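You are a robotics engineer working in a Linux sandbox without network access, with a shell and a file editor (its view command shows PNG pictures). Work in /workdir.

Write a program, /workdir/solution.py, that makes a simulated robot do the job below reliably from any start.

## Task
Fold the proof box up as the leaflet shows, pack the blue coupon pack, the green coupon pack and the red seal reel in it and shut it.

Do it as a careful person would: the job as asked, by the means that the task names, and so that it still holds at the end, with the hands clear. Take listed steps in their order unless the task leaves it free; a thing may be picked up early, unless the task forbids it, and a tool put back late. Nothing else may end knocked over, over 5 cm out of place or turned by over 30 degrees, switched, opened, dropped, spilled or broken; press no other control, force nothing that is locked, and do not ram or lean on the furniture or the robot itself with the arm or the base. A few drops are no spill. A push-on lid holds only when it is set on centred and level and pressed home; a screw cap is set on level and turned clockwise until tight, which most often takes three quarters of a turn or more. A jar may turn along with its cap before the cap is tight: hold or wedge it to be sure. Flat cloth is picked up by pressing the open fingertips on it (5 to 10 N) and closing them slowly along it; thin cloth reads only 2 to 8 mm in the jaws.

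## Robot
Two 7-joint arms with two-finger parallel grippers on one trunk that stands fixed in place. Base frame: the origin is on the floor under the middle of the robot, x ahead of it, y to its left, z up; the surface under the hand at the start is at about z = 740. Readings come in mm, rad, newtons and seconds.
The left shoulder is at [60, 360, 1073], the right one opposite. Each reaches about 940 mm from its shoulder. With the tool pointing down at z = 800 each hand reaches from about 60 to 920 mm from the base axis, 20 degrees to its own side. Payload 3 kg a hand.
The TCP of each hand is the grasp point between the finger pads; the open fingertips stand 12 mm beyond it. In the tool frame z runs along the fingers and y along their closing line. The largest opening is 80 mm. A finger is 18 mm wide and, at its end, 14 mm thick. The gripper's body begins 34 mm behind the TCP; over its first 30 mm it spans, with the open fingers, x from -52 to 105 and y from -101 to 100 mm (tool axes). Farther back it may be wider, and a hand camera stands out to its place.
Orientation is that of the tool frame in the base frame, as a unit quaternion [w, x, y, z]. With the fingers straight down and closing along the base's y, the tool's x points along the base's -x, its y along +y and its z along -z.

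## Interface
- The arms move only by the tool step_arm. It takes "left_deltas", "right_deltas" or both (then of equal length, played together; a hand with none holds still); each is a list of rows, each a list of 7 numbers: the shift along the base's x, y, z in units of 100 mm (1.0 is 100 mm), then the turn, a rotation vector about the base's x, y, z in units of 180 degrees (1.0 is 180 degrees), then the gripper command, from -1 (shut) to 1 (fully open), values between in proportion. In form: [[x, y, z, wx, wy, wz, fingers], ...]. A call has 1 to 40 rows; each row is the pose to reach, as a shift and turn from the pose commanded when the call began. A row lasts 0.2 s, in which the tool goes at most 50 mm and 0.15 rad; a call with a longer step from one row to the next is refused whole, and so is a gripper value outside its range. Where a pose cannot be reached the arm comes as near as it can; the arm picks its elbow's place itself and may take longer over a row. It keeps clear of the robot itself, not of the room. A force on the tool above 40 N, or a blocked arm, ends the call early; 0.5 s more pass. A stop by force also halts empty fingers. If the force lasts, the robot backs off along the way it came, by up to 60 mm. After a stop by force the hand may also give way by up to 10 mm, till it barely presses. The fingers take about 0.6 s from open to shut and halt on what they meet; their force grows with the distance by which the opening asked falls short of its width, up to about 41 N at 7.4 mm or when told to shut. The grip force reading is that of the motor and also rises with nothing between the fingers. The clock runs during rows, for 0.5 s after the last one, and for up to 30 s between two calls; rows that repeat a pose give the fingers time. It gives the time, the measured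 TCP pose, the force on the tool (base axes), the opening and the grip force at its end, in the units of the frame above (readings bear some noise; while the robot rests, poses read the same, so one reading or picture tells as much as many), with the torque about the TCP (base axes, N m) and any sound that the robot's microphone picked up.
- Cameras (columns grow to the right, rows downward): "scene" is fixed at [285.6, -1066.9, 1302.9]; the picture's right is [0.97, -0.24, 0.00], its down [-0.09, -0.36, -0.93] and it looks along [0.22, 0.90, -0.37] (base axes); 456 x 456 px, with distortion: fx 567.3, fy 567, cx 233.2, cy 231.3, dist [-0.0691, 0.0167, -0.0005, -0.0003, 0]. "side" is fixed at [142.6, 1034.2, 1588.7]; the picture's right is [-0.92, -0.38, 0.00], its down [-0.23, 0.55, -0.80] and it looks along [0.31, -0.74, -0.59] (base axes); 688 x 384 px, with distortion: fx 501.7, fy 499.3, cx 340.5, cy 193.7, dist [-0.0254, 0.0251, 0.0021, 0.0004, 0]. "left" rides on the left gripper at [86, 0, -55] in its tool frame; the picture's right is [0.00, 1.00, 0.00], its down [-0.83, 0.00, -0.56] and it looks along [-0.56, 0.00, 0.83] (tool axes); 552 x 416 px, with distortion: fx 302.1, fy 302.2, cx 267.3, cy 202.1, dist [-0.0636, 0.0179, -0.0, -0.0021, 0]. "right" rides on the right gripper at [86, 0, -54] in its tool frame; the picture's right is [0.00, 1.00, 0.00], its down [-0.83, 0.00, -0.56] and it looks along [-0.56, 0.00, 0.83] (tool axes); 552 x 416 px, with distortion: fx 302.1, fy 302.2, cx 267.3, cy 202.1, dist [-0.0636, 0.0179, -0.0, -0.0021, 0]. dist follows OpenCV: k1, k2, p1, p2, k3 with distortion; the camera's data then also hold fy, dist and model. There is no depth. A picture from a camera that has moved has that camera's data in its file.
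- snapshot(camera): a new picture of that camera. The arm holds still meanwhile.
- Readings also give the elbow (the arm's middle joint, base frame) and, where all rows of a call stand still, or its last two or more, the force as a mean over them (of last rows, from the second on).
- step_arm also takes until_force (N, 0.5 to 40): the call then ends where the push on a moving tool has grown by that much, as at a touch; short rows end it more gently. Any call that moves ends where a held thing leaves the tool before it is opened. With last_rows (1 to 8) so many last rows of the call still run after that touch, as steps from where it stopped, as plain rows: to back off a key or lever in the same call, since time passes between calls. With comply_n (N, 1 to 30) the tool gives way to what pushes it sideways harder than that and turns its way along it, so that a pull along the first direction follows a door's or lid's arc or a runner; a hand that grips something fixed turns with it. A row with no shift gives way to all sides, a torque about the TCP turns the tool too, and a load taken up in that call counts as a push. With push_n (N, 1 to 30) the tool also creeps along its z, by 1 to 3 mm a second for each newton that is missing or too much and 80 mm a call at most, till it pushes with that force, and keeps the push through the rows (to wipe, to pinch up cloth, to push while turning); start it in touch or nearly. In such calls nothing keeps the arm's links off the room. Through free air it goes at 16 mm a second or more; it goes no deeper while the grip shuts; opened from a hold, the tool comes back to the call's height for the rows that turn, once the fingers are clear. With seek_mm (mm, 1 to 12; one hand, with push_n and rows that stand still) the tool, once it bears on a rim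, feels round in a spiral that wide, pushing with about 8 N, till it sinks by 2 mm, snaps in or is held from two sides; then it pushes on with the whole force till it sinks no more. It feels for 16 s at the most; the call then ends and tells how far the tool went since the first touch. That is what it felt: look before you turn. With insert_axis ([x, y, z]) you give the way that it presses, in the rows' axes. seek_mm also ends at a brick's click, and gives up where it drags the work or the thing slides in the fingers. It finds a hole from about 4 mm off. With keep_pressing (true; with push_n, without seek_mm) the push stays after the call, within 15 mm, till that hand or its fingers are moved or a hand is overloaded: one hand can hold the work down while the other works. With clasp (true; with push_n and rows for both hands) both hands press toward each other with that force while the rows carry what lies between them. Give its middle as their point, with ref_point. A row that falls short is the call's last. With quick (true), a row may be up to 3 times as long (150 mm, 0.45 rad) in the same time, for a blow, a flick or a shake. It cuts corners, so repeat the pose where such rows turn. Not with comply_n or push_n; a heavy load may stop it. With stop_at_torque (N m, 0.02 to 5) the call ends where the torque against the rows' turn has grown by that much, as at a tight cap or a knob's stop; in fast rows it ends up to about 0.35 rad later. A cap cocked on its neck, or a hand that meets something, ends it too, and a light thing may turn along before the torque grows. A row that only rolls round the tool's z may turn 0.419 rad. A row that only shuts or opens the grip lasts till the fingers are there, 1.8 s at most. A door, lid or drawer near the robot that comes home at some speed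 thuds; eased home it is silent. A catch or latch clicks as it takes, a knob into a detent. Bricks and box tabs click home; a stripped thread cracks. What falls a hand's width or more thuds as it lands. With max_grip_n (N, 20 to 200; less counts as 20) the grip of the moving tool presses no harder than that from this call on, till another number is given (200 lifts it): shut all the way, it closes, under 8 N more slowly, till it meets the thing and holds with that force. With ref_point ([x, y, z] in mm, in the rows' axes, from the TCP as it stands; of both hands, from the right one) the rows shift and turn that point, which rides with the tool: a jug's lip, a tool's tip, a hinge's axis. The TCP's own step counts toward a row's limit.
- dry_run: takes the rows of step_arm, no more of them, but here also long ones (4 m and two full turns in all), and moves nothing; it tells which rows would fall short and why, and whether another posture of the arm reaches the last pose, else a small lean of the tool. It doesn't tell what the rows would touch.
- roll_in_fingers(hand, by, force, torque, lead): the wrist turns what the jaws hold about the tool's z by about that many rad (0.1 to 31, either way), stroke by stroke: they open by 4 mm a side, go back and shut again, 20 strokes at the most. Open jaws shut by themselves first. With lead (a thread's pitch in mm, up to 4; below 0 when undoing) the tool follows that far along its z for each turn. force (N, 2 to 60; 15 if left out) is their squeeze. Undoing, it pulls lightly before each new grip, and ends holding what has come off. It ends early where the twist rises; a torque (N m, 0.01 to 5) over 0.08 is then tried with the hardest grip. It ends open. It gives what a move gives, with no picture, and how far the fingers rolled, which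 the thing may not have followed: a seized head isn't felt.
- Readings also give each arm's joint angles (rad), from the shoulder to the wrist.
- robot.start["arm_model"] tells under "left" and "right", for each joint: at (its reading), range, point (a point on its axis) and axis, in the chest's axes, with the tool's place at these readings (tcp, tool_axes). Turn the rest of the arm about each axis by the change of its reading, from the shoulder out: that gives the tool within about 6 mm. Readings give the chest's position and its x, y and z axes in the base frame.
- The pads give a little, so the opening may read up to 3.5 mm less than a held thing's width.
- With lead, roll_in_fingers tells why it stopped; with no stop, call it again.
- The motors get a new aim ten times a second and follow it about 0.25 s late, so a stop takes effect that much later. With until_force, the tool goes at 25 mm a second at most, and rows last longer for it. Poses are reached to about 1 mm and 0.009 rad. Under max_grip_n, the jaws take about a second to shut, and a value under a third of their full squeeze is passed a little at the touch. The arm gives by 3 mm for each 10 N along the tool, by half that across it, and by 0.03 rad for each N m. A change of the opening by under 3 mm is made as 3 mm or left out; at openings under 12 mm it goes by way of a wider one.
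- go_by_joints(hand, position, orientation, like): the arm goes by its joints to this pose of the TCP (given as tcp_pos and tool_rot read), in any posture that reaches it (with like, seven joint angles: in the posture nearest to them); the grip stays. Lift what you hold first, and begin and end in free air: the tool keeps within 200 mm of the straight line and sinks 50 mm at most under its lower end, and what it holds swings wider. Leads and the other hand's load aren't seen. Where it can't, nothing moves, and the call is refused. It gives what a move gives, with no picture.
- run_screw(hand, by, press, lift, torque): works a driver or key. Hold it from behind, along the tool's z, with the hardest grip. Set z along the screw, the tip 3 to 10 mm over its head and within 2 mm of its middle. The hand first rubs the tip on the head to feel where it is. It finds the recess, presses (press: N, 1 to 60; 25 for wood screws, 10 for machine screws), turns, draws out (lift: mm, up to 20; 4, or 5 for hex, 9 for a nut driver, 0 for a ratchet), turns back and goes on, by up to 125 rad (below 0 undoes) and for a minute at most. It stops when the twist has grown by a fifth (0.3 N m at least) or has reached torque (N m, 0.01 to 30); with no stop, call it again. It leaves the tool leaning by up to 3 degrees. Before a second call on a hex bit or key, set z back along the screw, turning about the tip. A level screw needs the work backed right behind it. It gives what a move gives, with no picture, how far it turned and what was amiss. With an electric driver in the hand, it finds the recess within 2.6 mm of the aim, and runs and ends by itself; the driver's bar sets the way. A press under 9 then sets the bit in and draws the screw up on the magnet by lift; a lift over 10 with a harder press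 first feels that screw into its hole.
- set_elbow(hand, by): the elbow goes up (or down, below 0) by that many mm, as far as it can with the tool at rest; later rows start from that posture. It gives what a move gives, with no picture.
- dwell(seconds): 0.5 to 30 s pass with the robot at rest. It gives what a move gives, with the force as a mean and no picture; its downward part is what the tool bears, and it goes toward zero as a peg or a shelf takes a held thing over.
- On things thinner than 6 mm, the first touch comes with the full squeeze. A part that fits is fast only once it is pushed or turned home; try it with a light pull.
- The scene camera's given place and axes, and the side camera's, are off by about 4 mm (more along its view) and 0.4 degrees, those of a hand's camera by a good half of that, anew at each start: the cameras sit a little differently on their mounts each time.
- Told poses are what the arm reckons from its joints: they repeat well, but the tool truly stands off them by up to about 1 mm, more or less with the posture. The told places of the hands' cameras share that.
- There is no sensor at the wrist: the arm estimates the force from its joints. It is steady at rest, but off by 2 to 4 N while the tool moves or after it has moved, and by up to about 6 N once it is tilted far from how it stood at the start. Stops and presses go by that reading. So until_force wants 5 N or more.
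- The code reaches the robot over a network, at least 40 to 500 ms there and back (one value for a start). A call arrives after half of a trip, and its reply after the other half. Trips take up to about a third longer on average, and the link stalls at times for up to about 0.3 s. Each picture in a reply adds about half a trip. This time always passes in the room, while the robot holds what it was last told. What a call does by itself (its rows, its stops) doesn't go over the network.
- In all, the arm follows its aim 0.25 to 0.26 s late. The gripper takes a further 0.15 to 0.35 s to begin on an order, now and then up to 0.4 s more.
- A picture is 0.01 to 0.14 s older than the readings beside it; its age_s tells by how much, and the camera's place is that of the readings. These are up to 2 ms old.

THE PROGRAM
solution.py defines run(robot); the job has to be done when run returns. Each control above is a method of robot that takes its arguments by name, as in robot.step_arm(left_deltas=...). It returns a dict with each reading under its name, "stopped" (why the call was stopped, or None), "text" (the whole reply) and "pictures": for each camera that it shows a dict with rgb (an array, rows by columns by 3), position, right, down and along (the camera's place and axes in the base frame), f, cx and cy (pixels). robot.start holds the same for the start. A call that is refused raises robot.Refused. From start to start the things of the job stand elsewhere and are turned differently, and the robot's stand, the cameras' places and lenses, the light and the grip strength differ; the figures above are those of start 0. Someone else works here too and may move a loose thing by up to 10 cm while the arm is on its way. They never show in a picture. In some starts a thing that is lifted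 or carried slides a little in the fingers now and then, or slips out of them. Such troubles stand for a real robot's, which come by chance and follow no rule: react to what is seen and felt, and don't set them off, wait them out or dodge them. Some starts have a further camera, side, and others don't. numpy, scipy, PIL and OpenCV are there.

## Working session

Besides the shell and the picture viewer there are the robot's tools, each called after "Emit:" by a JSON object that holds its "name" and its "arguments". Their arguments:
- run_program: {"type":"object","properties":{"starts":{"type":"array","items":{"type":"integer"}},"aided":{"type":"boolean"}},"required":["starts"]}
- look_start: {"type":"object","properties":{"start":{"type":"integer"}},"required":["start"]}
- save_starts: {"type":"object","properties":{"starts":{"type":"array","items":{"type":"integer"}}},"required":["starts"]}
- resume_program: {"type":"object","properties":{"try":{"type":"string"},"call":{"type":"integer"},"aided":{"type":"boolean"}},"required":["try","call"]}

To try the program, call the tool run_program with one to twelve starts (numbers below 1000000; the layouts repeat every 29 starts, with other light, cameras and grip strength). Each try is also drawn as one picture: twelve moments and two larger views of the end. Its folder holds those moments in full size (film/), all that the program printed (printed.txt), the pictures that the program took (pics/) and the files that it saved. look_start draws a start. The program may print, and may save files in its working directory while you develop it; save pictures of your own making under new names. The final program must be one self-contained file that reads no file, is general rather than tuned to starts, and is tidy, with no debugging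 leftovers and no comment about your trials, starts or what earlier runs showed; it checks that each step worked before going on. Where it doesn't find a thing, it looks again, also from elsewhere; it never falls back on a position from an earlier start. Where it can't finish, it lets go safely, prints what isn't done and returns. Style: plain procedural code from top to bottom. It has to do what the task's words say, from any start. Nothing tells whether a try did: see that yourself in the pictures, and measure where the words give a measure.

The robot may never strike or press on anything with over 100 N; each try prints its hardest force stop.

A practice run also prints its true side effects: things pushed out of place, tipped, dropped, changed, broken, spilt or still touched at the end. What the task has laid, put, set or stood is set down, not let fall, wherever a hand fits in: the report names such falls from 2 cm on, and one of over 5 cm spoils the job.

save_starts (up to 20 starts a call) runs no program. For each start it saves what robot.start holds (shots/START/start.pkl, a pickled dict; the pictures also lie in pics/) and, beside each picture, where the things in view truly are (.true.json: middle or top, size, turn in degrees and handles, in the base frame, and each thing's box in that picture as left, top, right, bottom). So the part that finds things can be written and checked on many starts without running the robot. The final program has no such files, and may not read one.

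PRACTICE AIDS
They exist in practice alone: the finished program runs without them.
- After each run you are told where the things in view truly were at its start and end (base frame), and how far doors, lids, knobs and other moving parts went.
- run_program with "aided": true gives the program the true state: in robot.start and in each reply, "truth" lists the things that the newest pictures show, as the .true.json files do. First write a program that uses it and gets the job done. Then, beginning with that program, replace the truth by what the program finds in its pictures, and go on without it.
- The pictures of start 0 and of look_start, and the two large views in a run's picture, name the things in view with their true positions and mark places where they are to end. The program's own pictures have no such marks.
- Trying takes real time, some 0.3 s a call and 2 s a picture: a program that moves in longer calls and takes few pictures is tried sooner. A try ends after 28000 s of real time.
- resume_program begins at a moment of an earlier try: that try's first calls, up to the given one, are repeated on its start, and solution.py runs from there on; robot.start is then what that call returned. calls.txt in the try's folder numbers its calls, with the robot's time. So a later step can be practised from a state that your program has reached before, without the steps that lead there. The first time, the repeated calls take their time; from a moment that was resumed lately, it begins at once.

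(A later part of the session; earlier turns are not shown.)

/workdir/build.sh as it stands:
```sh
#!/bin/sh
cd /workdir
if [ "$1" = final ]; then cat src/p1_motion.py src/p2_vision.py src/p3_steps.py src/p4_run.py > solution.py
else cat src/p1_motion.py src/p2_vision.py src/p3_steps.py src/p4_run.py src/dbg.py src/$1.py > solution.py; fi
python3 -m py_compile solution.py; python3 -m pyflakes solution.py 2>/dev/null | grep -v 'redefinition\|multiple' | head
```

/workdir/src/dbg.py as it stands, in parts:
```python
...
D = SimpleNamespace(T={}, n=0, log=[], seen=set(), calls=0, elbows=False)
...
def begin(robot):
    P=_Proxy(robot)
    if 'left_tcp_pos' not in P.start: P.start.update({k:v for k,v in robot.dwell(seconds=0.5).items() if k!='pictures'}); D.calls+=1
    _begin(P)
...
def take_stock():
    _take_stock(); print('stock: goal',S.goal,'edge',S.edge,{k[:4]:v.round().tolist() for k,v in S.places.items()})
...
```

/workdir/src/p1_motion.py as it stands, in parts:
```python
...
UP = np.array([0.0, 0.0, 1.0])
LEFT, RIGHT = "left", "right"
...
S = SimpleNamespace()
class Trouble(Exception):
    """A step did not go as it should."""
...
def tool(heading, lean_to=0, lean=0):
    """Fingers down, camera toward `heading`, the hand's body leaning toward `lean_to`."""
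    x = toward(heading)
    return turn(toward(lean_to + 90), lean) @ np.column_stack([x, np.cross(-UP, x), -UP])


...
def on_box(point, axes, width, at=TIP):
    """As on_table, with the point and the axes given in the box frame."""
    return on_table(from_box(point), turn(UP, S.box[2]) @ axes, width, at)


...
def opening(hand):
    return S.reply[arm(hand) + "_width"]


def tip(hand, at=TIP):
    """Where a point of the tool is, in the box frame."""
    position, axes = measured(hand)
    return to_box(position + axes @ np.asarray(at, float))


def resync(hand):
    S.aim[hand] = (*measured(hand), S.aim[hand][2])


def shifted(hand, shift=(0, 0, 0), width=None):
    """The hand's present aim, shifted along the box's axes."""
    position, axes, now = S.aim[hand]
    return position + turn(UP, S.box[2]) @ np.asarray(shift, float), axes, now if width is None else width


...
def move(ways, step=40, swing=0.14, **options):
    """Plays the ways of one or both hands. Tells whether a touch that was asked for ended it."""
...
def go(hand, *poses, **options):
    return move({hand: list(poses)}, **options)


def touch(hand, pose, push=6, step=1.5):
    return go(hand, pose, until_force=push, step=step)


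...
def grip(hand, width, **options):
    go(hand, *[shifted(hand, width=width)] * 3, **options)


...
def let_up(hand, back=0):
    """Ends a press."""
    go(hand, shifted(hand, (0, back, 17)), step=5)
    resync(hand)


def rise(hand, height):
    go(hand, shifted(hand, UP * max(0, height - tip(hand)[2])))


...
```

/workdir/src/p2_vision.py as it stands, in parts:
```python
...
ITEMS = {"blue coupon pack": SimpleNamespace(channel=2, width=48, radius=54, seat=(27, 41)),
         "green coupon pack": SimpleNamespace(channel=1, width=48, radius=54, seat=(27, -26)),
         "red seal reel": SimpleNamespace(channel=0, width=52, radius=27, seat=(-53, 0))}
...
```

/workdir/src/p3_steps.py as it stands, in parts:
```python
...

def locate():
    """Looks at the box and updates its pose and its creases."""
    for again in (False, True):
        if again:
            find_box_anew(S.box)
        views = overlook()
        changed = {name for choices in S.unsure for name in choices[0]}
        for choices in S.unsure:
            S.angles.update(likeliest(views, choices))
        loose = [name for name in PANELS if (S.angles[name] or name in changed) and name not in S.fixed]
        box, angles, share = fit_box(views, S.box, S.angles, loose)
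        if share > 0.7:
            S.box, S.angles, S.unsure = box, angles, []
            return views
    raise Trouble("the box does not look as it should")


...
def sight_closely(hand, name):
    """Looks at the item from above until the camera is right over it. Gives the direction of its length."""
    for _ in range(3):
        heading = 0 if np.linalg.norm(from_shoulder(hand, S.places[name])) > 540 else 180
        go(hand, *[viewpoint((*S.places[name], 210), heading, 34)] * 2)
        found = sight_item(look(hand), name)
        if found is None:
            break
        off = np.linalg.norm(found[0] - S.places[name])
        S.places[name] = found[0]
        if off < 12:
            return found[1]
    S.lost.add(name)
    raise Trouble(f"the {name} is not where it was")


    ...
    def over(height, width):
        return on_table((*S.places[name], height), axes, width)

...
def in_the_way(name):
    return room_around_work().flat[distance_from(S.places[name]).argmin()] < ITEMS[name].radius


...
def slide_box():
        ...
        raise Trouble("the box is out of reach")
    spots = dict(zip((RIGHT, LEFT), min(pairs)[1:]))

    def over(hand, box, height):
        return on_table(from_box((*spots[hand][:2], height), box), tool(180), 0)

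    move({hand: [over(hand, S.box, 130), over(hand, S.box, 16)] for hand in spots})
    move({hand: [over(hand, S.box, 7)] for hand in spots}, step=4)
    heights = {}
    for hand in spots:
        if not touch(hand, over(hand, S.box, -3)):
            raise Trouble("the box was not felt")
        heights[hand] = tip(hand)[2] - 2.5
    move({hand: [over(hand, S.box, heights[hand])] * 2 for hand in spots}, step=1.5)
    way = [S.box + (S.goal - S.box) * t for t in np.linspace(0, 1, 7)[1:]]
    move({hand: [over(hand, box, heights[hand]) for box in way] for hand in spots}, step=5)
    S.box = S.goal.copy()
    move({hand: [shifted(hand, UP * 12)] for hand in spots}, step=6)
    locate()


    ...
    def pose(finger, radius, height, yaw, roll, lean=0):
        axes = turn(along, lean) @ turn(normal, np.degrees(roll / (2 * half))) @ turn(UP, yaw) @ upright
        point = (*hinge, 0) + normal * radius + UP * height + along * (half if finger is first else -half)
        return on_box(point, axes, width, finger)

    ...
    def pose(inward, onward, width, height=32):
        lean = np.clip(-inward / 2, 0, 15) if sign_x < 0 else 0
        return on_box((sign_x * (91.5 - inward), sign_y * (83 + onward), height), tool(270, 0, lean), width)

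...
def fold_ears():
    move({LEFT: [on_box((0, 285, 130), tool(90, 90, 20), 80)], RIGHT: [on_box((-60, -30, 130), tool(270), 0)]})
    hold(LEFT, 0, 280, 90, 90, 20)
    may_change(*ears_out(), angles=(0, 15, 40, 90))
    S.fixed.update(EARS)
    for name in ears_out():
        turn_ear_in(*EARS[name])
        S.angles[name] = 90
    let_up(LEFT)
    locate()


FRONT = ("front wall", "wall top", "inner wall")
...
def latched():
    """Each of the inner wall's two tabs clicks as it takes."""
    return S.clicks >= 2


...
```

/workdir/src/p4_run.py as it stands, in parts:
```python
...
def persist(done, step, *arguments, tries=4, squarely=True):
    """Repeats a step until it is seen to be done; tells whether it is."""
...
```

```bash
cd /workdir
python3 - <<'E'
p='/workdir/src/p3_steps.py'
s=open(p).read()
a=s.index("    for _ in range(3):\n        go(RIGHT, *[pose(width - 90"); b=s.index("    let_up(LEFT)\n    S.angles.update(dict.fromkeys(FRONT")
s=s[:a]+'''    go(RIGHT, *[pose(width - 90, 8.5, width) for width in (28, 28, 23, 23, 18, 18, 13, 13)])
    for y in (-83.5, -85, -86.5):
        go(RIGHT, on_box((0, y, 8.5), tool(180), 13))
        grip(RIGHT, 0)
        if opening(RIGHT) < 11:  # the tabs are over their slots: the palm presses them home
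            grip(RIGHT, 12.5)
            touch(RIGHT, shifted(RIGHT, -UP * 14), push=25)
        if latched():
            break
    go(RIGHT, on_box((0, -83.5, 9), tool(180), 13))
    grip(RIGHT, 80)
    rise(RIGHT, 75)
'''+s[b:]
a=s.index("    heights = {}\n"); b=s.index("    locate()",a)
s=s[:a]+'''    for hand in spots:
        if not touch(hand, over(hand, S.box, -3)):
            raise Trouble("the box was not felt")
    way = [S.box + (S.goal - S.box) * t for t in np.linspace(0, 1.1, 7)]
    move({hand: [over(hand, box, tip(hand)[2]) for box in way[:1] * 3 + way] for hand in spots}, step=4, push_n=9)
    S.box = S.goal.copy()
    move({hand: [shifted(hand, UP * 17)] for hand in spots}, step=6)
    for hand in spots:
        resync(hand)
'''+s[b:]
open(p,'w').write(s)
E
cat > src/t3.py <<'E'
def run(robot):
    begin(robot); take_stock(); D.max_troubles=5
    for name in ITEMS:
        persist(lambda: not in_the_way(name), park, name, squarely=False)
    persist(lies_well, slide_box, tries=5, squarely=False)
E
./build.sh t3
```

```text
(no output)
```

Emit:
{"name": "run_program", "arguments": {"starts": [23,27,3,17], "aided": true}}

```text
start 23: the program ran to its end; ended at 167 s after 98 calls; force stops 5, the hardest at 40 N; side effects: none; picture: runs/071_start23/film.png
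truly, at the start (base frame, mm): proof box middle [379.0, -131.0, 741.0], turned -10.0 degrees; blue coupon pack middle [337.0, 336.0, 750.0], turned -132.0 degrees; proof box inside top [380.0, -129.0, 743.0], turned -10.0 degrees; green coupon pack middle [329.0, 477.0, 750.0], turned -114.0 degrees; red seal reel middle [490.0, -344.0, 751.0], turned -74.0 degrees; proof box right front ear middle [474.0, -261.0, 741.0], turned to -0.0 degrees (shut 90.0, open 0.0); leaflet middle [682.0, 134.0, 873.0], turned -83.0 degrees; proof box right side middle [493.0, -150.0, 741.0], turned to 0.0 degrees (shut 90.0, open 0.0); proof box lid flap middle [433.0, 182.0, 741.0], turned to 0.0 degrees (shut 90.0, open 0.0); proof box front wall middle [361.0, -240.0, 741.0], turned to -0.0 degrees (shut 90.0, open 0.0); proof box wall top middle [356.0, -267.0, 741.0], turned to -0.0 degrees (shut 90.0, open 0.0); proof box inner wall middle [352.0, -293.0, 741.0], turned to 0.0 degrees (shut 90.0, open 0.0); proof box right back ear middle [512.0, -41.0, 741.0], turned to 0.0 degrees (shut 90.0, open 0.0); proof box lid middle [416.0, 83.0, 741.0], turned to 0.0 degrees (shut 90.0, open 0.0); proof box right lid wing middle [521.0, 68.0, 741.0], turned to 0.0 degrees (shut 90.0, open 0.0); proof box back wall middle [398.0, -21.0, 741.0], turned to -0.0 degrees (shut 90.0, open 0.0)
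truly, at the end (base frame, mm): proof box middle [380.0, -124.0, 742.0], turned -8.0 degrees; blue coupon pack middle [337.0, 336.0, 750.0], turned -132.0 degrees; proof box inside top [380.0, -123.0, 743.0], turned -8.0 degrees; green coupon pack middle [329.0, 477.0, 750.0], turned -114.0 degrees; red seal reel middle [485.0, -400.0, 751.0], turned -70.0 degrees; proof box lid middle [409.0, 90.0, 741.0], turned to 0.1 degrees (shut 90.0, open 0.0); proof box front wall middle [365.0, -234.0, 741.0], turned to 0.0 degrees (shut 90.0, open 0.0); proof box right side middle [495.0, -140.0, 742.0], turned to 0.0 degrees (shut 90.0, open 0.0); proof box lid flap middle [422.0, 190.0, 742.0], turned to 0.1 degrees (shut 90.0, open 0.0); proof box left lid wing middle [305.0, 107.0, 742.0], turned to 0.1 degrees (shut 90.0, open 0.0); proof box right lid wing middle [514.0, 79.0, 742.0], turned to 0.1 degrees (shut 90.0, open 0.0); proof box wall top middle [362.0, -261.0, 742.0], turned to 1.0 degrees (shut 90.0, open 0.0); proof box right front ear middle [480.0, -251.0, 742.0], turned to 0.1 degrees (shut 90.0, open 0.0); proof box back wall middle [395.0, -15.0, 742.0], turned to -0.2 degrees (shut 90.0, open 0.0); proof box inner wall middle [358.0, -288.0, 742.0], turned to -0.0 degrees (shut 90.0, open 0.0); proof box left side middle [265.0, -109.0, 742.0], turned to 0.1 degrees (shut 90.0, open 0.0)
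truly, parts that move: proof box right front ear turns from 90 (shut) to 0 (open) degrees: -0 at the start, -0 to 0.1 on the way, 0.1 at the end; proof box right side turns from 90 (shut) to 0 (open) degrees: 0 at the start, 0 to 0 on the way, 0 at the end; proof box lid flap turns from 90 (shut) to 0 (open) degrees: 0 at the start, 0 to 0.1 on the way, 0.1 at the end; proof box front wall turns from 90 (shut) to 0 (open) degrees: -0 at the start, -0 to 0.1 on the way, 0 at the end; proof box wall top turns from 90 (shut) to 0 (open) degrees: -0 at the start, -0 to 1 on the way, 1 at the end; proof box inner wall turns from 90 (shut) to 0 (open) degrees: 0 at the start, 0 to 0 on the way, -0 at the end; proof box right back ear turns from 90 (shut) to 0 (open) degrees: 0 at the start, 0 to 0 on the way, 0 at the end; proof box lid turns from 90 (shut) to 0 (open) degrees: 0 at the start, 0 to 0.2 on the way, 0.1 at the end
l', [421.0, 119.0, 755.0], [2.5, 0.8, -1.3]) ('r', [365.0, -237.0, 755.0], [-1.0, -1.2, 0.8])
slide box: stopped in row 7 (right hand): the force on the tool passed its limit at 40 N (the readings are from after the stop); the commanded pose is now the measured one
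  TROUBLE 31 [('slide_box', 817), ('move', 171)]
#40 persist: [ 379.6 -127.7   -9.3] err [-0.3  1.3  0. ] |  | TRUE 
  #45 [77] persist/slide_box stopped in row 8 (right hand): the force on the tool passed its limit at 40 N (the readings are from ('l', [419.0, 121.0, 755.0], [0.7, 1.5, 0.7]) ('r', [368.0, -234.0, 755.0], [0.5, -0.8, -1.2])
slide box: stopped in row 8 (right hand): the force on the tool passed its limit at 40 N (the readings are from after the stop); the commanded pose is now the measured one
  TROUBLE 45 [('slide_box', 817), ('move', 171)]
  #53 go_by_joints right 
#55 persist: [ 380.  -126.2   -8.5] err [-0.2  1.1  0. ] |  | TRUE 
  #60 [102] persist/slide_box stopped in row 7 (right hand): the force on the tool passed its limit at 40 N (the readings are from ('l', [416.0, 122.0, 755.0], [-0.6, 0.5, -0.2]) ('r', [368.0, -234.0, 755.0], [-0.3, -1.9, -0.8])
slide box: stopped in row 7 (right hand): the force on the tool passed its limit at 40 N (the readings are from after the stop); the commanded pose is now the measured one
  TROUBLE 60 [('slide_box', 817), ('move', 171)]
#69 persist: [ 379.2 -125.6   -8.2] err [-0.2  1.2  0. ] |  | TRUE 
  #74 [126] persist/slide_box stopped in row 8 (right hand): the force on the tool passed its limit at 40 N (the readings are from ('l', [414.0, 123.0, 755.0], [1.3, -0.6, -0.6]) ('r', [370.0, -232.0, 756.0], [-1.9, 0.4, -0.1])
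slide box: stopped in row 8 (right hand): the force on the tool passed its limit at 40 N (the readings are from after the stop); the commanded pose is now the measured one
  TROUBLE 74 [('slide_box', 817), ('move', 171)]
#83 persist: [ 379.3 -123.6   -7.9] err [-0.3  1.3 -0.1] |  | TRUE 
  #88 [150] persist/slide_box stopped in row 7 (right hand): the force on the tool passed its limit at 40 N (the readings are from ('l', [414.0, 124.0, 755.0], [1.3, 0.7, -0.8]) ('r', [368.0, -231.0, 755.0], [1.2, -2.0, -0.2])
slide box: stopped in row 7 (right hand): the force on the tool passed its limit at 40 N (the readings are from after the stop); the commanded pose is now the measured one
  TROUBLE 88 [('slide_box', 817), ('move', 171)]
  #96 go_by_joints right 
#98 persist: [ 379.9 -122.9   -7.6] err [-0.3  1.4  0.1] |  | TRUE

start 27: the program ran to its end; ended at 74 s after 47 calls; force stops 0; side effects: none; picture: runs/071_start27/film.png
truly, at the start (base frame, mm): proof box middle [614.0, -26.0, 741.0], turned 50.0 degrees; blue coupon pack middle [736.0, 325.0, 750.0], turned -136.0 degrees; proof box inside top [612.0, -25.0, 743.0], turned 50.0 degrees; green coupon pack middle [519.0, 465.0, 750.0], turned 172.0 degrees; red seal reel middle [598.0, -354.0, 751.0], turned 96.0 degrees; proof box left side middle [539.0, -115.0, 741.0], turned to 0.0 degrees (shut 90.0, open 0.0); proof box left front ear middle [626.0, -187.0, 741.0], turned to -0.0 degrees (shut 90.0, open 0.0); proof box left back ear middle [455.0, -44.0, 741.0], turned to 0.0 degrees (shut 90.0, open 0.0); proof box front wall middle [699.0, -98.0, 741.0], turned to -0.0 degrees (shut 90.0, open 0.0); proof box wall top middle [720.0, -115.0, 741.0], turned to -0.0 degrees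 (shut 90.0, open 0.0); proof box inner wall middle [740.0, -133.0, 741.0], turned to 0.0 degrees (shut 90.0, open 0.0); proof box right lid wing middle [513.0, 195.0, 741.0], turned to 0.0 degrees (shut 90.0, open 0.0); proof box back wall middle [529.0, 45.0, 741.0], turned to -0.0 degrees (shut 90.0, open 0.0); proof box right back ear middle [603.0, 133.0, 741.0], turned to 0.0 degrees (shut 90.0, open 0.0); proof box right side middle [688.0, 62.0, 741.0], turned to 0.0 degrees (shut 90.0, open 0.0); proof box right front ear middle [774.0, -10.0, 741.0], turned to -0.0 degrees (shut 90.0, open 0.0)
truly, at the end (base frame, mm): proof box middle [564.0, -117.0, 742.0], turned 1.0 degrees; blue coupon pack middle [736.0, 325.0, 750.0], turned -136.0 degrees; proof box inside top [564.0, -115.0, 743.0], turned 1.0 degrees; green coupon pack middle [519.0, 465.0, 750.0], turned 172.0 degrees; red seal reel middle [598.0, -400.0, 751.0], turned 96.0 degrees; proof box lid middle [561.0, 100.0, 741.0], turned to 0.0 degrees (shut 90.0, open 0.0); proof box front wall middle [565.0, -227.0, 741.0], turned to 0.0 degrees (shut 90.0, open 0.0); proof box wall top middle [565.0, -255.0, 742.0], turned to 0.2 degrees (shut 90.0, open 0.0); proof box right lid wing middle [666.0, 104.0, 742.0], turned to 0.1 degrees (shut 90.0, open 0.0); proof box lid flap middle [559.0, 201.0, 742.0], turned to 0.1 degrees (shut 90.0, open 0.0); proof box back wall middle [562.0, -6.0, 742.0], turned to -0.0 degrees (shut 90.0, open 0.0); proof box right side middle [679.0, -115.0, 742.0], turned to 0.1 degrees (shut 90.0, open 0.0); proof box left lid wing middle [455.0, 101.0, 742.0], turned to 0.1 degrees (shut 90.0, open 0.0); proof box inner wall middle [566.0, -282.0, 742.0], turned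 to 0.0 degrees (shut 90.0, open 0.0); proof box right front ear middle [681.0, -228.0, 742.0], turned to 0.0 degrees (shut 90.0, open 0.0); proof box left side middle [448.0, -118.0, 742.0], turned to 0.0 degrees (shut 90.0, open 0.0)
truly, parts that move: proof box left side turns from 90 (shut) to 0 (open) degrees: 0 at the start, 0 to 0 on the way, 0 at the end; proof box left front ear turns from 90 (shut) to 0 (open) degrees: -0 at the start, -0 to -0 on the way, 0 at the end; proof box left back ear turns from 90 (shut) to 0 (open) degrees: 0 at the start, 0 to 0 on the way, 0 at the end; proof box front wall turns from 90 (shut) to 0 (open) degrees: -0 at the start, -0 to -0 on the way, 0 at the end; proof box wall top turns from 90 (shut) to 0 (open) degrees: -0 at the start, -0 to 0.4 on the way, 0.2 at the end; proof box inner wall turns from 90 (shut) to 0 (open) degrees: 0 at the start, 0 to 0 on the way, 0 at the end; proof box right lid wing turns from 90 (shut) to 0 (open) degrees: 0 at the start, 0 to 0.1 on the way, 0.1 at the end; proof box back wall turns from 90 (shut) to 0 (open) degrees: -0 at the start, -0.1 to -0 on the way, -0 at the end
#12 take_stock/take_stock: [611.7 -24.5  49.9] err [-2.2  1.9 -0.2] |  | TRUE 
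stock: goal [ 560. -114.    0.] edge 400.0 {'blue': [735.0, 326.0], 'gree': [518.0, 462.0], 'red ': [594.0, -352.0]}
  #15 sight red  [ 595.8 -353.1] -90 err (array([-2.2,  0.9]), 751, -6)
#37 slide_box: [ 564.2 -124.3    3.7] err [-1.9  2.3 -0.2] |  | TRUE 
#47 slide_box: [ 561.8 -114.4    0.5] err [-1.9  2.2 -0.2] |  | TRUE

start 3: the program ran to its end; ended at 60 s after 37 calls; force stops 0; side effects: none; picture: runs/071_start3/film.png
truly, at the start (base frame, mm): proof box middle [687.0, -70.0, 741.0], turned 11.0 degrees; blue coupon pack middle [582.0, 476.0, 750.0], turned 107.0 degrees; proof box inside top [687.0, -68.0, 743.0], turned 11.0 degrees; green coupon pack middle [789.0, 371.0, 750.0], turned 68.0 degrees; red seal reel middle [589.0, -322.0, 751.0], turned 131.0 degrees; proof box lid flap middle [627.0, 242.0, 741.0], turned to 0.0 degrees (shut 90.0, open 0.0); proof box left lid wing middle [542.0, 126.0, 741.0], turned to 0.0 degrees (shut 90.0, open 0.0); proof box lid middle [646.0, 142.0, 741.0], turned to 0.0 degrees (shut 90.0, open 0.0); proof box left side middle [573.0, -92.0, 741.0], turned to 0.0 degrees (shut 90.0, open 0.0); proof box left front ear middle [595.0, -202.0, 741.0], turned to -0.0 degrees (shut 90.0, open 0.0); proof box right lid wing middle [749.0, 165.0, 741.0], turned to 0.0 degrees (shut 90.0, open 0.0); proof box left back ear middle [553.0, 16.0, 741.0], turned to 0.0 degrees (shut 90.0, open 0.0); proof box back wall middle [666.0, 39.0, 741.0], turned to -0.0 degrees (shut 90.0, open 0.0); proof box front wall middle [708.0, -179.0, 741.0], turned to -0.0 degrees (shut 90.0, open 0.0); proof box wall top middle [713.0, -206.0, 741.0], turned to -0.0 degrees (shut 90.0, open 0.0); proof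 box inner wall middle [718.0, -232.0, 741.0], turned to 0.0 degrees (shut 90.0, open 0.0)
truly, at the end (base frame, mm): proof box middle [571.0, -120.0, 742.0], turned 1.0 degrees; blue coupon pack middle [582.0, 476.0, 750.0], turned 107.0 degrees; proof box inside top [571.0, -118.0, 743.0], turned 1.0 degrees; green coupon pack middle [789.0, 371.0, 750.0], turned 68.0 degrees; red seal reel middle [588.0, -400.0, 751.0], turned 131.0 degrees; proof box lid middle [567.0, 96.0, 741.0], turned to 0.1 degrees (shut 90.0, open 0.0); proof box front wall middle [573.0, -231.0, 741.0], turned to 0.0 degrees (shut 90.0, open 0.0); proof box right lid wing middle [672.0, 101.0, 742.0], turned to 0.1 degrees (shut 90.0, open 0.0); proof box lid flap middle [565.0, 197.0, 742.0], turned to 0.1 degrees (shut 90.0, open 0.0); proof box wall top middle [573.0, -258.0, 742.0], turned to 0.3 degrees (shut 90.0, open 0.0); proof box right side middle [686.0, -118.0, 742.0], turned to 0.0 degrees (shut 90.0, open 0.0); proof box back wall middle [569.0, -9.0, 742.0], turned to -0.1 degrees (shut 90.0, open 0.0); proof box left lid wing middle [461.0, 98.0, 742.0], turned to 0.2 degrees (shut 90.0, open 0.0); proof box inner wall middle [574.0, -285.0, 742.0], turned to -0.0 degrees (shut 90.0, open 0.0); proof box right front ear middle [688.0, -230.0, 742.0], turned to 0.0 degrees (shut 90.0, open 0.0); proof box left side middle [455.0, -122.0, 742.0], turned to 0.0 degrees (shut 90.0, open 0.0)
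truly, parts that move: proof box lid flap turns from 90 (shut) to 0 (open) degrees: 0 at the start, 0 to 0.1 on the way, 0.1 at the end; proof box left lid wing turns from 90 (shut) to 0 (open) degrees: 0 at the start, 0 to 0.2 on the way, 0.2 at the end; proof box lid turns from 90 (shut) to 0 (open) degrees: 0 at the start, 0 to 0.1 on the way, 0.1 at the end; proof box left side turns from 90 (shut) to 0 (open) degrees: 0 at the start, 0 to 0 on the way, 0 at the end; proof box left front ear turns from 90 (shut) to 0 (open) degrees: -0 at the start, -0 to 0.1 on the way, 0.1 at the end; proof box right lid wing turns from 90 (shut) to 0 (open) degrees: 0 at the start, 0 to 0.1 on the way, 0.1 at the end; proof box left back ear turns from 90 (shut) to 0 (open) degrees: 0 at the start, 0 to 0 on the way, 0 at the end; proof box back wall turns from 90 (shut) to 0 (open) degrees: -0 at the start, -0.1 to -0 on the way, -0.1 at the end
#12 take_stock/take_stock: [686.5 -68.3  10.9] err [-0.2  1.7  0.1] |  | TRUE 
stock: goal [ 570 -114    0] edge 444.0 {'blue': [578.0, 477.0], 'gree': [782.0, 374.0], 'red ': [587.0, -320.0]}
  #15 sight red  [ 589. -321.] -90 err (array([0., 1.]), 751, -41)
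#37 slide_box: [ 570.  -118.2    1.1] err [-0.6  1.5 -0. ] |  | TRUE

start 17: the program ran to its end; ended at 106 s after 66 calls; force stops 0; side effects: none; picture: runs/071_start17/film.png
truly, at the start (base frame, mm): proof box middle [546.0, -36.0, 741.0], turned 39.0 degrees; blue coupon pack middle [479.0, 384.0, 750.0], turned -60.0 degrees; proof box inside top [545.0, -34.0, 743.0], turned 39.0 degrees; green coupon pack middle [701.0, 464.0, 750.0], turned 48.0 degrees; red seal reel middle [600.0, -280.0, 751.0], turned 174.0 degrees; proof box right lid wing middle [491.0, 201.0, 741.0], turned to 0.0 degrees (shut 90.0, open 0.0); proof box right back ear middle [567.0, 123.0, 741.0], turned to 0.0 degrees (shut 90.0, open 0.0); proof box left side middle [456.0, -108.0, 741.0], turned to 0.0 degrees (shut 90.0, open 0.0); proof box left front ear middle [526.0, -196.0, 741.0], turned to -0.0 degrees (shut 90.0, open 0.0); proof box lid flap middle [347.0, 212.0, 741.0], turned to 0.0 degrees (shut 90.0, open 0.0); proof box lid middle [410.0, 133.0, 741.0], turned to -0.0 degrees (shut 90.0, open 0.0); proof box front wall middle [615.0, -122.0, 741.0], turned to -0.0 degrees (shut 90.0, open 0.0); proof box wall top middle [633.0, -143.0, 741.0], turned to -0.0 degrees (shut 90.0, open 0.0); proof box inner wall middle [649.0, -164.0, 741.0], turned to -0.0 degrees (shut 90.0, open 0.0); proof box left back ear middle [387.0, -22.0, 741.0], turned to 0.0 degrees (shut 90.0, open 0.0); proof box back wall middle [476.0, 51.0, 741.0], turned to -0.0 degrees (shut 90.0, open 0.0)
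truly, at the end (base frame, mm): proof box middle [555.0, -115.0, 742.0], turned 1.0 degrees; blue coupon pack middle [479.0, 384.0, 750.0], turned -60.0 degrees; proof box inside top [555.0, -113.0, 743.0], turned 1.0 degrees; green coupon pack middle [701.0, 464.0, 750.0], turned 48.0 degrees; red seal reel middle [600.0, -401.0, 751.0], turned 174.0 degrees; proof box lid middle [552.0, 101.0, 741.0], turned to 0.0 degrees (shut 90.0, open 0.0); proof box front wall middle [556.0, -226.0, 741.0], turned to 0.0 degrees (shut 90.0, open 0.0); proof box wall top middle [557.0, -253.0, 742.0], turned to 0.1 degrees (shut 90.0, open 0.0); proof box right lid wing middle [658.0, 106.0, 742.0], turned to 0.2 degrees (shut 90.0, open 0.0); proof box lid flap middle [551.0, 202.0, 742.0], turned to 0.1 degrees (shut 90.0, open 0.0); proof box back wall middle [554.0, -4.0, 742.0], turned to -0.1 degrees (shut 90.0, open 0.0); proof box right side middle [671.0, -113.0, 742.0], turned to 0.1 degrees (shut 90.0, open 0.0); proof box inner wall middle [557.0, -280.0, 742.0], turned to 0.2 degrees (shut 90.0, open 0.0); proof box left lid wing middle [447.0, 103.0, 742.0], turned to 0.2 degrees (shut 90.0, open 0.0); proof box right front ear middle [672.0, -226.0, 742.0], turned to 0.0 degrees (shut 90.0, open 0.0); proof box left side middle [439.0, -116.0, 742.0], turned to 0.0 degrees (shut 90.0, open 0.0)
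truly, parts that move: proof box right lid wing turns from 90 (shut) to 0 (open) degrees: 0 at the start, 0 to 0.2 on the way, 0.2 at the end; proof box right back ear turns from 90 (shut) to 0 (open) degrees: 0 at the start, 0 to 0.1 on the way, 0.1 at the end; proof box left side turns from 90 (shut) to 0 (open) degrees: 0 at the start, 0 to 0 on the way, 0 at the end; proof box left front ear turns from 90 (shut) to 0 (open) degrees: -0 at the start, -0 to -0 on the way, 0 at the end; proof box lid flap turns from 90 (shut) to 0 (open) degrees: 0 at the start, 0 to 0.1 on the way, 0.1 at the end; proof box lid turns from 90 (shut) to 0 (open) degrees: -0 at the start, -0 to 0.1 on the way, 0 at the end; proof box front wall turns from 90 (shut) to 0 (open) degrees: -0 at the start, -0 to -0 on the way, 0 at the end; proof box wall top turns from 90 (shut) to 0 (open) degrees: -0 at the start, -0.1 to 0.1 on the way, 0.1 at the end
#12 take_stock/take_stock: [545.3 -35.6  38.9] err [-0.6  0.  -0.1] |  | TRUE 
stock: goal [ 552. -114.    0.] edge 392.0 {'blue': [478.0, 382.0], 'gree': [702.0, 463.0], 'red ': [598.0, -279.0]}
  #16 sight red  [ 599.9 -277. ] 0 err (array([-0.1,  3. ]), 751, 6)
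park red seal reel: the red seal reel has moved
  TROUBLE 19 [('park', 787), ('pick', 712)]
#27 persist: [545.5 -35.7  38.9] err [-0.4 -0.1 -0. ] |  | TRUE 
  #34 sight red  [ 548.4 -277.5] 0 err (array([0.4, 0.5]), 751, 6)
#56 slide_box: [ 563.5 -118.8    2.7] err [-0.1 -0.3 -0.1] |  | TRUE 
#66 slide_box: [ 554.9 -115.     0.7] err [ 0.2 -0.3 -0.1] |  | TRUE
```

```bash
cd /workdir; cat build.sh; wc -l src/*; cat src/p1_motion.py
```

```text
#!/bin/sh
cd /workdir
if [ "$1" = final ]; then cat src/p1_motion.py src/p2_vision.py src/p3_steps.py src/p4_run.py > solution.py
else cat src/p1_motion.py src/p2_vision.py src/p3_steps.py src/p4_run.py src/dbg.py src/$1.py > solution.py; fi
python3 -m py_compile solution.py; python3 -m pyflakes solution.py 2>/dev/null | grep -v 'redefinition\|multiple' | head
   99 src/dbg.py
  230 src/p1_motion.py
  336 src/p2_vision.py
  618 src/p3_steps.py
  126 src/p4_run.py
    7 src/t1.py
    2 src/t2.py
    5 src/t3.py
   21 src/t4.py
 1444 total
"""Folds the proof box from its flat blank, packs the coupon packs and the reel in it and shuts it.

Work frame: the base frame, moved up to the table top and mirrored if need be so that the
blank's lid lies to the left. Box frame: origin in the middle of the box's bottom, Y toward
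the lid, X away from the robot. Lengths are in mm, angles in degrees, forces in newtons.
A pose is (TCP position, tool axes, opening) in the work frame.
"""
import re
from contextlib import suppress
from types import SimpleNamespace

import cv2
import numpy as np
from scipy.optimize import least_squares
from scipy.spatial.transform import Rotation

TABLE_Z = 740.0
UP = np.array([0.0, 0.0, 1.0])
LEFT, RIGHT = "left", "right"
TIP = (0, 0, 12)
CAMERA = (86, 0, -55)
EASY_POSTURE = [0.2, 0.15, 0.2, 2.1, 0.1, 1.1, 0.4]

S = SimpleNamespace()


class Trouble(Exception):
    """A step did not go as it should."""


# ---------------------------------------------------------------- frames

def toward(angle):
    return np.array([np.cos(np.radians(angle)), np.sin(np.radians(angle)), 0.0])


def turn(axis, angle):
    return Rotation.from_rotvec(np.asarray(axis, float) * np.radians(angle)).as_matrix()


def cos_sin(angle):
    return np.cos(np.radians(angle)), np.sin(np.radians(angle))


def tool(heading, lean_to=0, lean=0):
    """Fingers down, camera toward `heading`, the hand's body leaning toward `lean_to`."""
    x = toward(heading)
    return turn(toward(lean_to + 90), lean) @ np.column_stack([x, np.cross(-UP, x), -UP])


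def on_table(point, axes, width, at=TIP):
    """The pose that puts the tool's point `at` on a point of the work frame."""
    return np.asarray(point, float) - axes @ np.asarray(at, float), axes, width


def from_box(points, box=None):
    x, y, yaw = S.box if box is None else box
    return np.asarray(points, float) @ turn(UP, yaw).T + [x, y, 0]


def to_box(points, box=None):
    x, y, yaw = S.box if box is None else box
    return (np.asarray(points, float) - [x, y, 0]) @ turn(UP, yaw)


def on_box(point, axes, width, at=TIP):
    """As on_table, with the point and the axes given in the box frame."""
    return on_table(from_box(point), turn(UP, S.box[2]) @ axes, width, at)


def arm(hand):
    """The real arm behind a hand of the work frame."""
    return hand if S.mirror[1] > 0 else other(hand)


def measured(hand):
    w, x, y, z = S.reply[arm(hand) + "_tool_rot"]
    axes = Rotation.from_quat([x, y, z, w]).as_matrix() * np.outer(S.mirror, S.mirror)
    return (np.array(S.reply[arm(hand) + "_tcp_pos"]) - UP * TABLE_Z) * S.mirror, axes


def force(hand):
    return np.array(S.reply[arm(hand) + "_force"]) * S.mirror


def opening(hand):
    return S.reply[arm(hand) + "_width"]


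def tip(hand, at=TIP):
    """Where a point of the tool is, in the box frame."""
    position, axes = measured(hand)
    return to_box(position + axes @ np.asarray(at, float))


def resync(hand):
    S.aim[hand] = (*measured(hand), S.aim[hand][2])


def shifted(hand, shift=(0, 0, 0), width=None):
    """The hand's present aim, shifted along the box's axes."""
    position, axes, now = S.aim[hand]
    return position + turn(UP, S.box[2]) @ np.asarray(shift, float), axes, now if width is None else width


def set_mirror(sign):
    widths = {arm(hand): S.aim[hand][2] for hand in S.aim}
    S.mirror = np.array([1.0, sign, 1.0])
    S.aim = {hand: (*measured(hand), widths[arm(hand)]) for hand in S.aim}


# ---------------------------------------------------------------- moves

def rows_along(ways, step, swing):
    """Cuts each hand's way into rows, so that the hands pass their waypoints together."""
    count = max(len(way) for way in ways.values())
    ways = {hand: [S.aim[hand]] + way + way[-1:] * (count - len(way)) for hand, way in ways.items()}
    rows = {hand: [] for hand in ways}
    for i in range(count):
        turns = {hand: Rotation.from_matrix(way[i + 1][1] @ way[i][1].T).as_rotvec() for hand, way in ways.items()}
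        parts = max(max(np.linalg.norm(way[i + 1][0] - way[i][0]) / step, np.linalg.norm(turns[hand]) / swing)
                    for hand, way in ways.items())
        parts = max(1, int(np.ceil(parts - 1e-6)))
        for hand, way in ways.items():
            (p0, axes, w0), (p1, _, w1) = way[i], way[i + 1]
            for t in np.arange(1, parts + 1) / parts:
                turned = Rotation.from_rotvec(turns[hand] * t).as_matrix() @ axes
                rows[hand].append((p0 + (p1 - p0) * t, turned, w0 + (w1 - w0) * t))
    return rows


def row_for(hand, pose):
    position, axes, width = pose
    spin = Rotation.from_matrix(axes @ S.aim[hand][1].T).as_rotvec() * S.mirror * S.mirror[1]
    grip = np.clip(width / 40 - 1, -1, 1)
    return [float(v) for v in (*((position - S.aim[hand][0]) * S.mirror / 100), *(spin / np.pi), grip)]


def heading_of(hand, axes):
    """Where the camera points, counted so that the wrist can turn from any one value to another."""
    least = -61 if hand == LEFT else 61
    return (np.degrees(np.arctan2(axes[1, 0], axes[0, 0])) - least) % 360 + least


def move(ways, step=40, swing=0.14, **options):
    """Plays the ways of one or both hands. Tells whether a touch that was asked for ended it."""
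    for hand, way in ways.items():
        now, then = heading_of(hand, S.aim[hand][1]), heading_of(hand, way[0][1])
        if abs(then - now) > 150:
            go(hand, (S.aim[hand][0], tool((now + then) / 2), S.aim[hand][2]))
    rows = rows_along(ways, step, swing)
    for first in range(0, max(map(len, rows.values())), 40):
        part = {hand: poses[first:first + 40] for hand, poses in rows.items()}
        deltas = {arm(hand) + "_deltas": [row_for(hand, pose) for pose in poses] for hand, poses in part.items()}
        try:
            S.reply = S.robot.step_arm(**deltas, **options)
        except S.robot.Refused as refusal:
            raise Trouble(f"a move was refused: {refusal}")
        stopped, short = S.reply["stopped"], "out of reach" in S.reply["text"]
        S.clicks += S.reply["text"].count("click")
        for hand, poses in part.items():
            S.aim[hand] = poses[-1]
            if stopped or short or "push_n" in options:
                resync(hand)
        if stopped and "as much as was asked" in stopped:
            return True
        if stopped and "left the tool" in stopped and not S.held:  # card that was squeezed has given way
            at = first + int((re.findall(r"row (\d+)", stopped) or [len(part[hand])])[0])
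            return at < len(rows[hand]) and move({hand: poses[at:] for hand, poses in rows.items()}, step, swing, **options)
        if stopped or short:
            raise Trouble(stopped or "a pose is out of reach")
    return False


def go(hand, *poses, **options):
    return move({hand: list(poses)}, **options)


def touch(hand, pose, push=6, step=1.5):
    return go(hand, pose, until_force=push, step=step)


def wait(seconds):
    S.reply = S.robot.dwell(seconds=seconds)


def grip(hand, width, **options):
    go(hand, *[shifted(hand, width=width)] * 3, **options)


def press(hand):
    """Bears down on what the hand touches, and keeps doing so while the other hand works."""
    go(hand, *[shifted(hand)] * 3, push_n=22, keep_pressing=True, insert_axis=[0, 0, -1])


def let_up(hand, back=0):
    """Ends a press."""
    go(hand, shifted(hand, (0, back, 17)), step=5)
    resync(hand)


def rise(hand, height):
    go(hand, shifted(hand, UP * max(0, height - tip(hand)[2])))


def straighten_arms():
    """An arm that has wound itself up would swing its elbow into the other one's way."""
    for hand in (LEFT, RIGHT):
        side = arm(hand)
        joints = S.reply[side + "_joint angles"]
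        if abs(joints[0] - joints[2]) > 0.6:
            try:
                S.reply = S.robot.go_by_joints(hand=side, position=S.reply[side + "_tcp_pos"],
                                               orientation=S.reply[side + "_tool_rot"], like=EASY_POSTURE)
            except S.robot.Refused:
                S.reply = S.robot.set_elbow(hand=side, by=250)
            resync(hand)


def viewpoint(point, heading, lean, width=80):
    """The pose with the hand's camera at a point; at a lean of 34 it looks straight down."""
    return on_table(point, tool(heading, heading + 180, lean), width, CAMERA)


def from_shoulder(hand, place):
    return np.asarray(place)[..., :2] - (60, 360 if hand == LEFT else -360)


def other(hand):
    return RIGHT if hand == LEFT else LEFT
```

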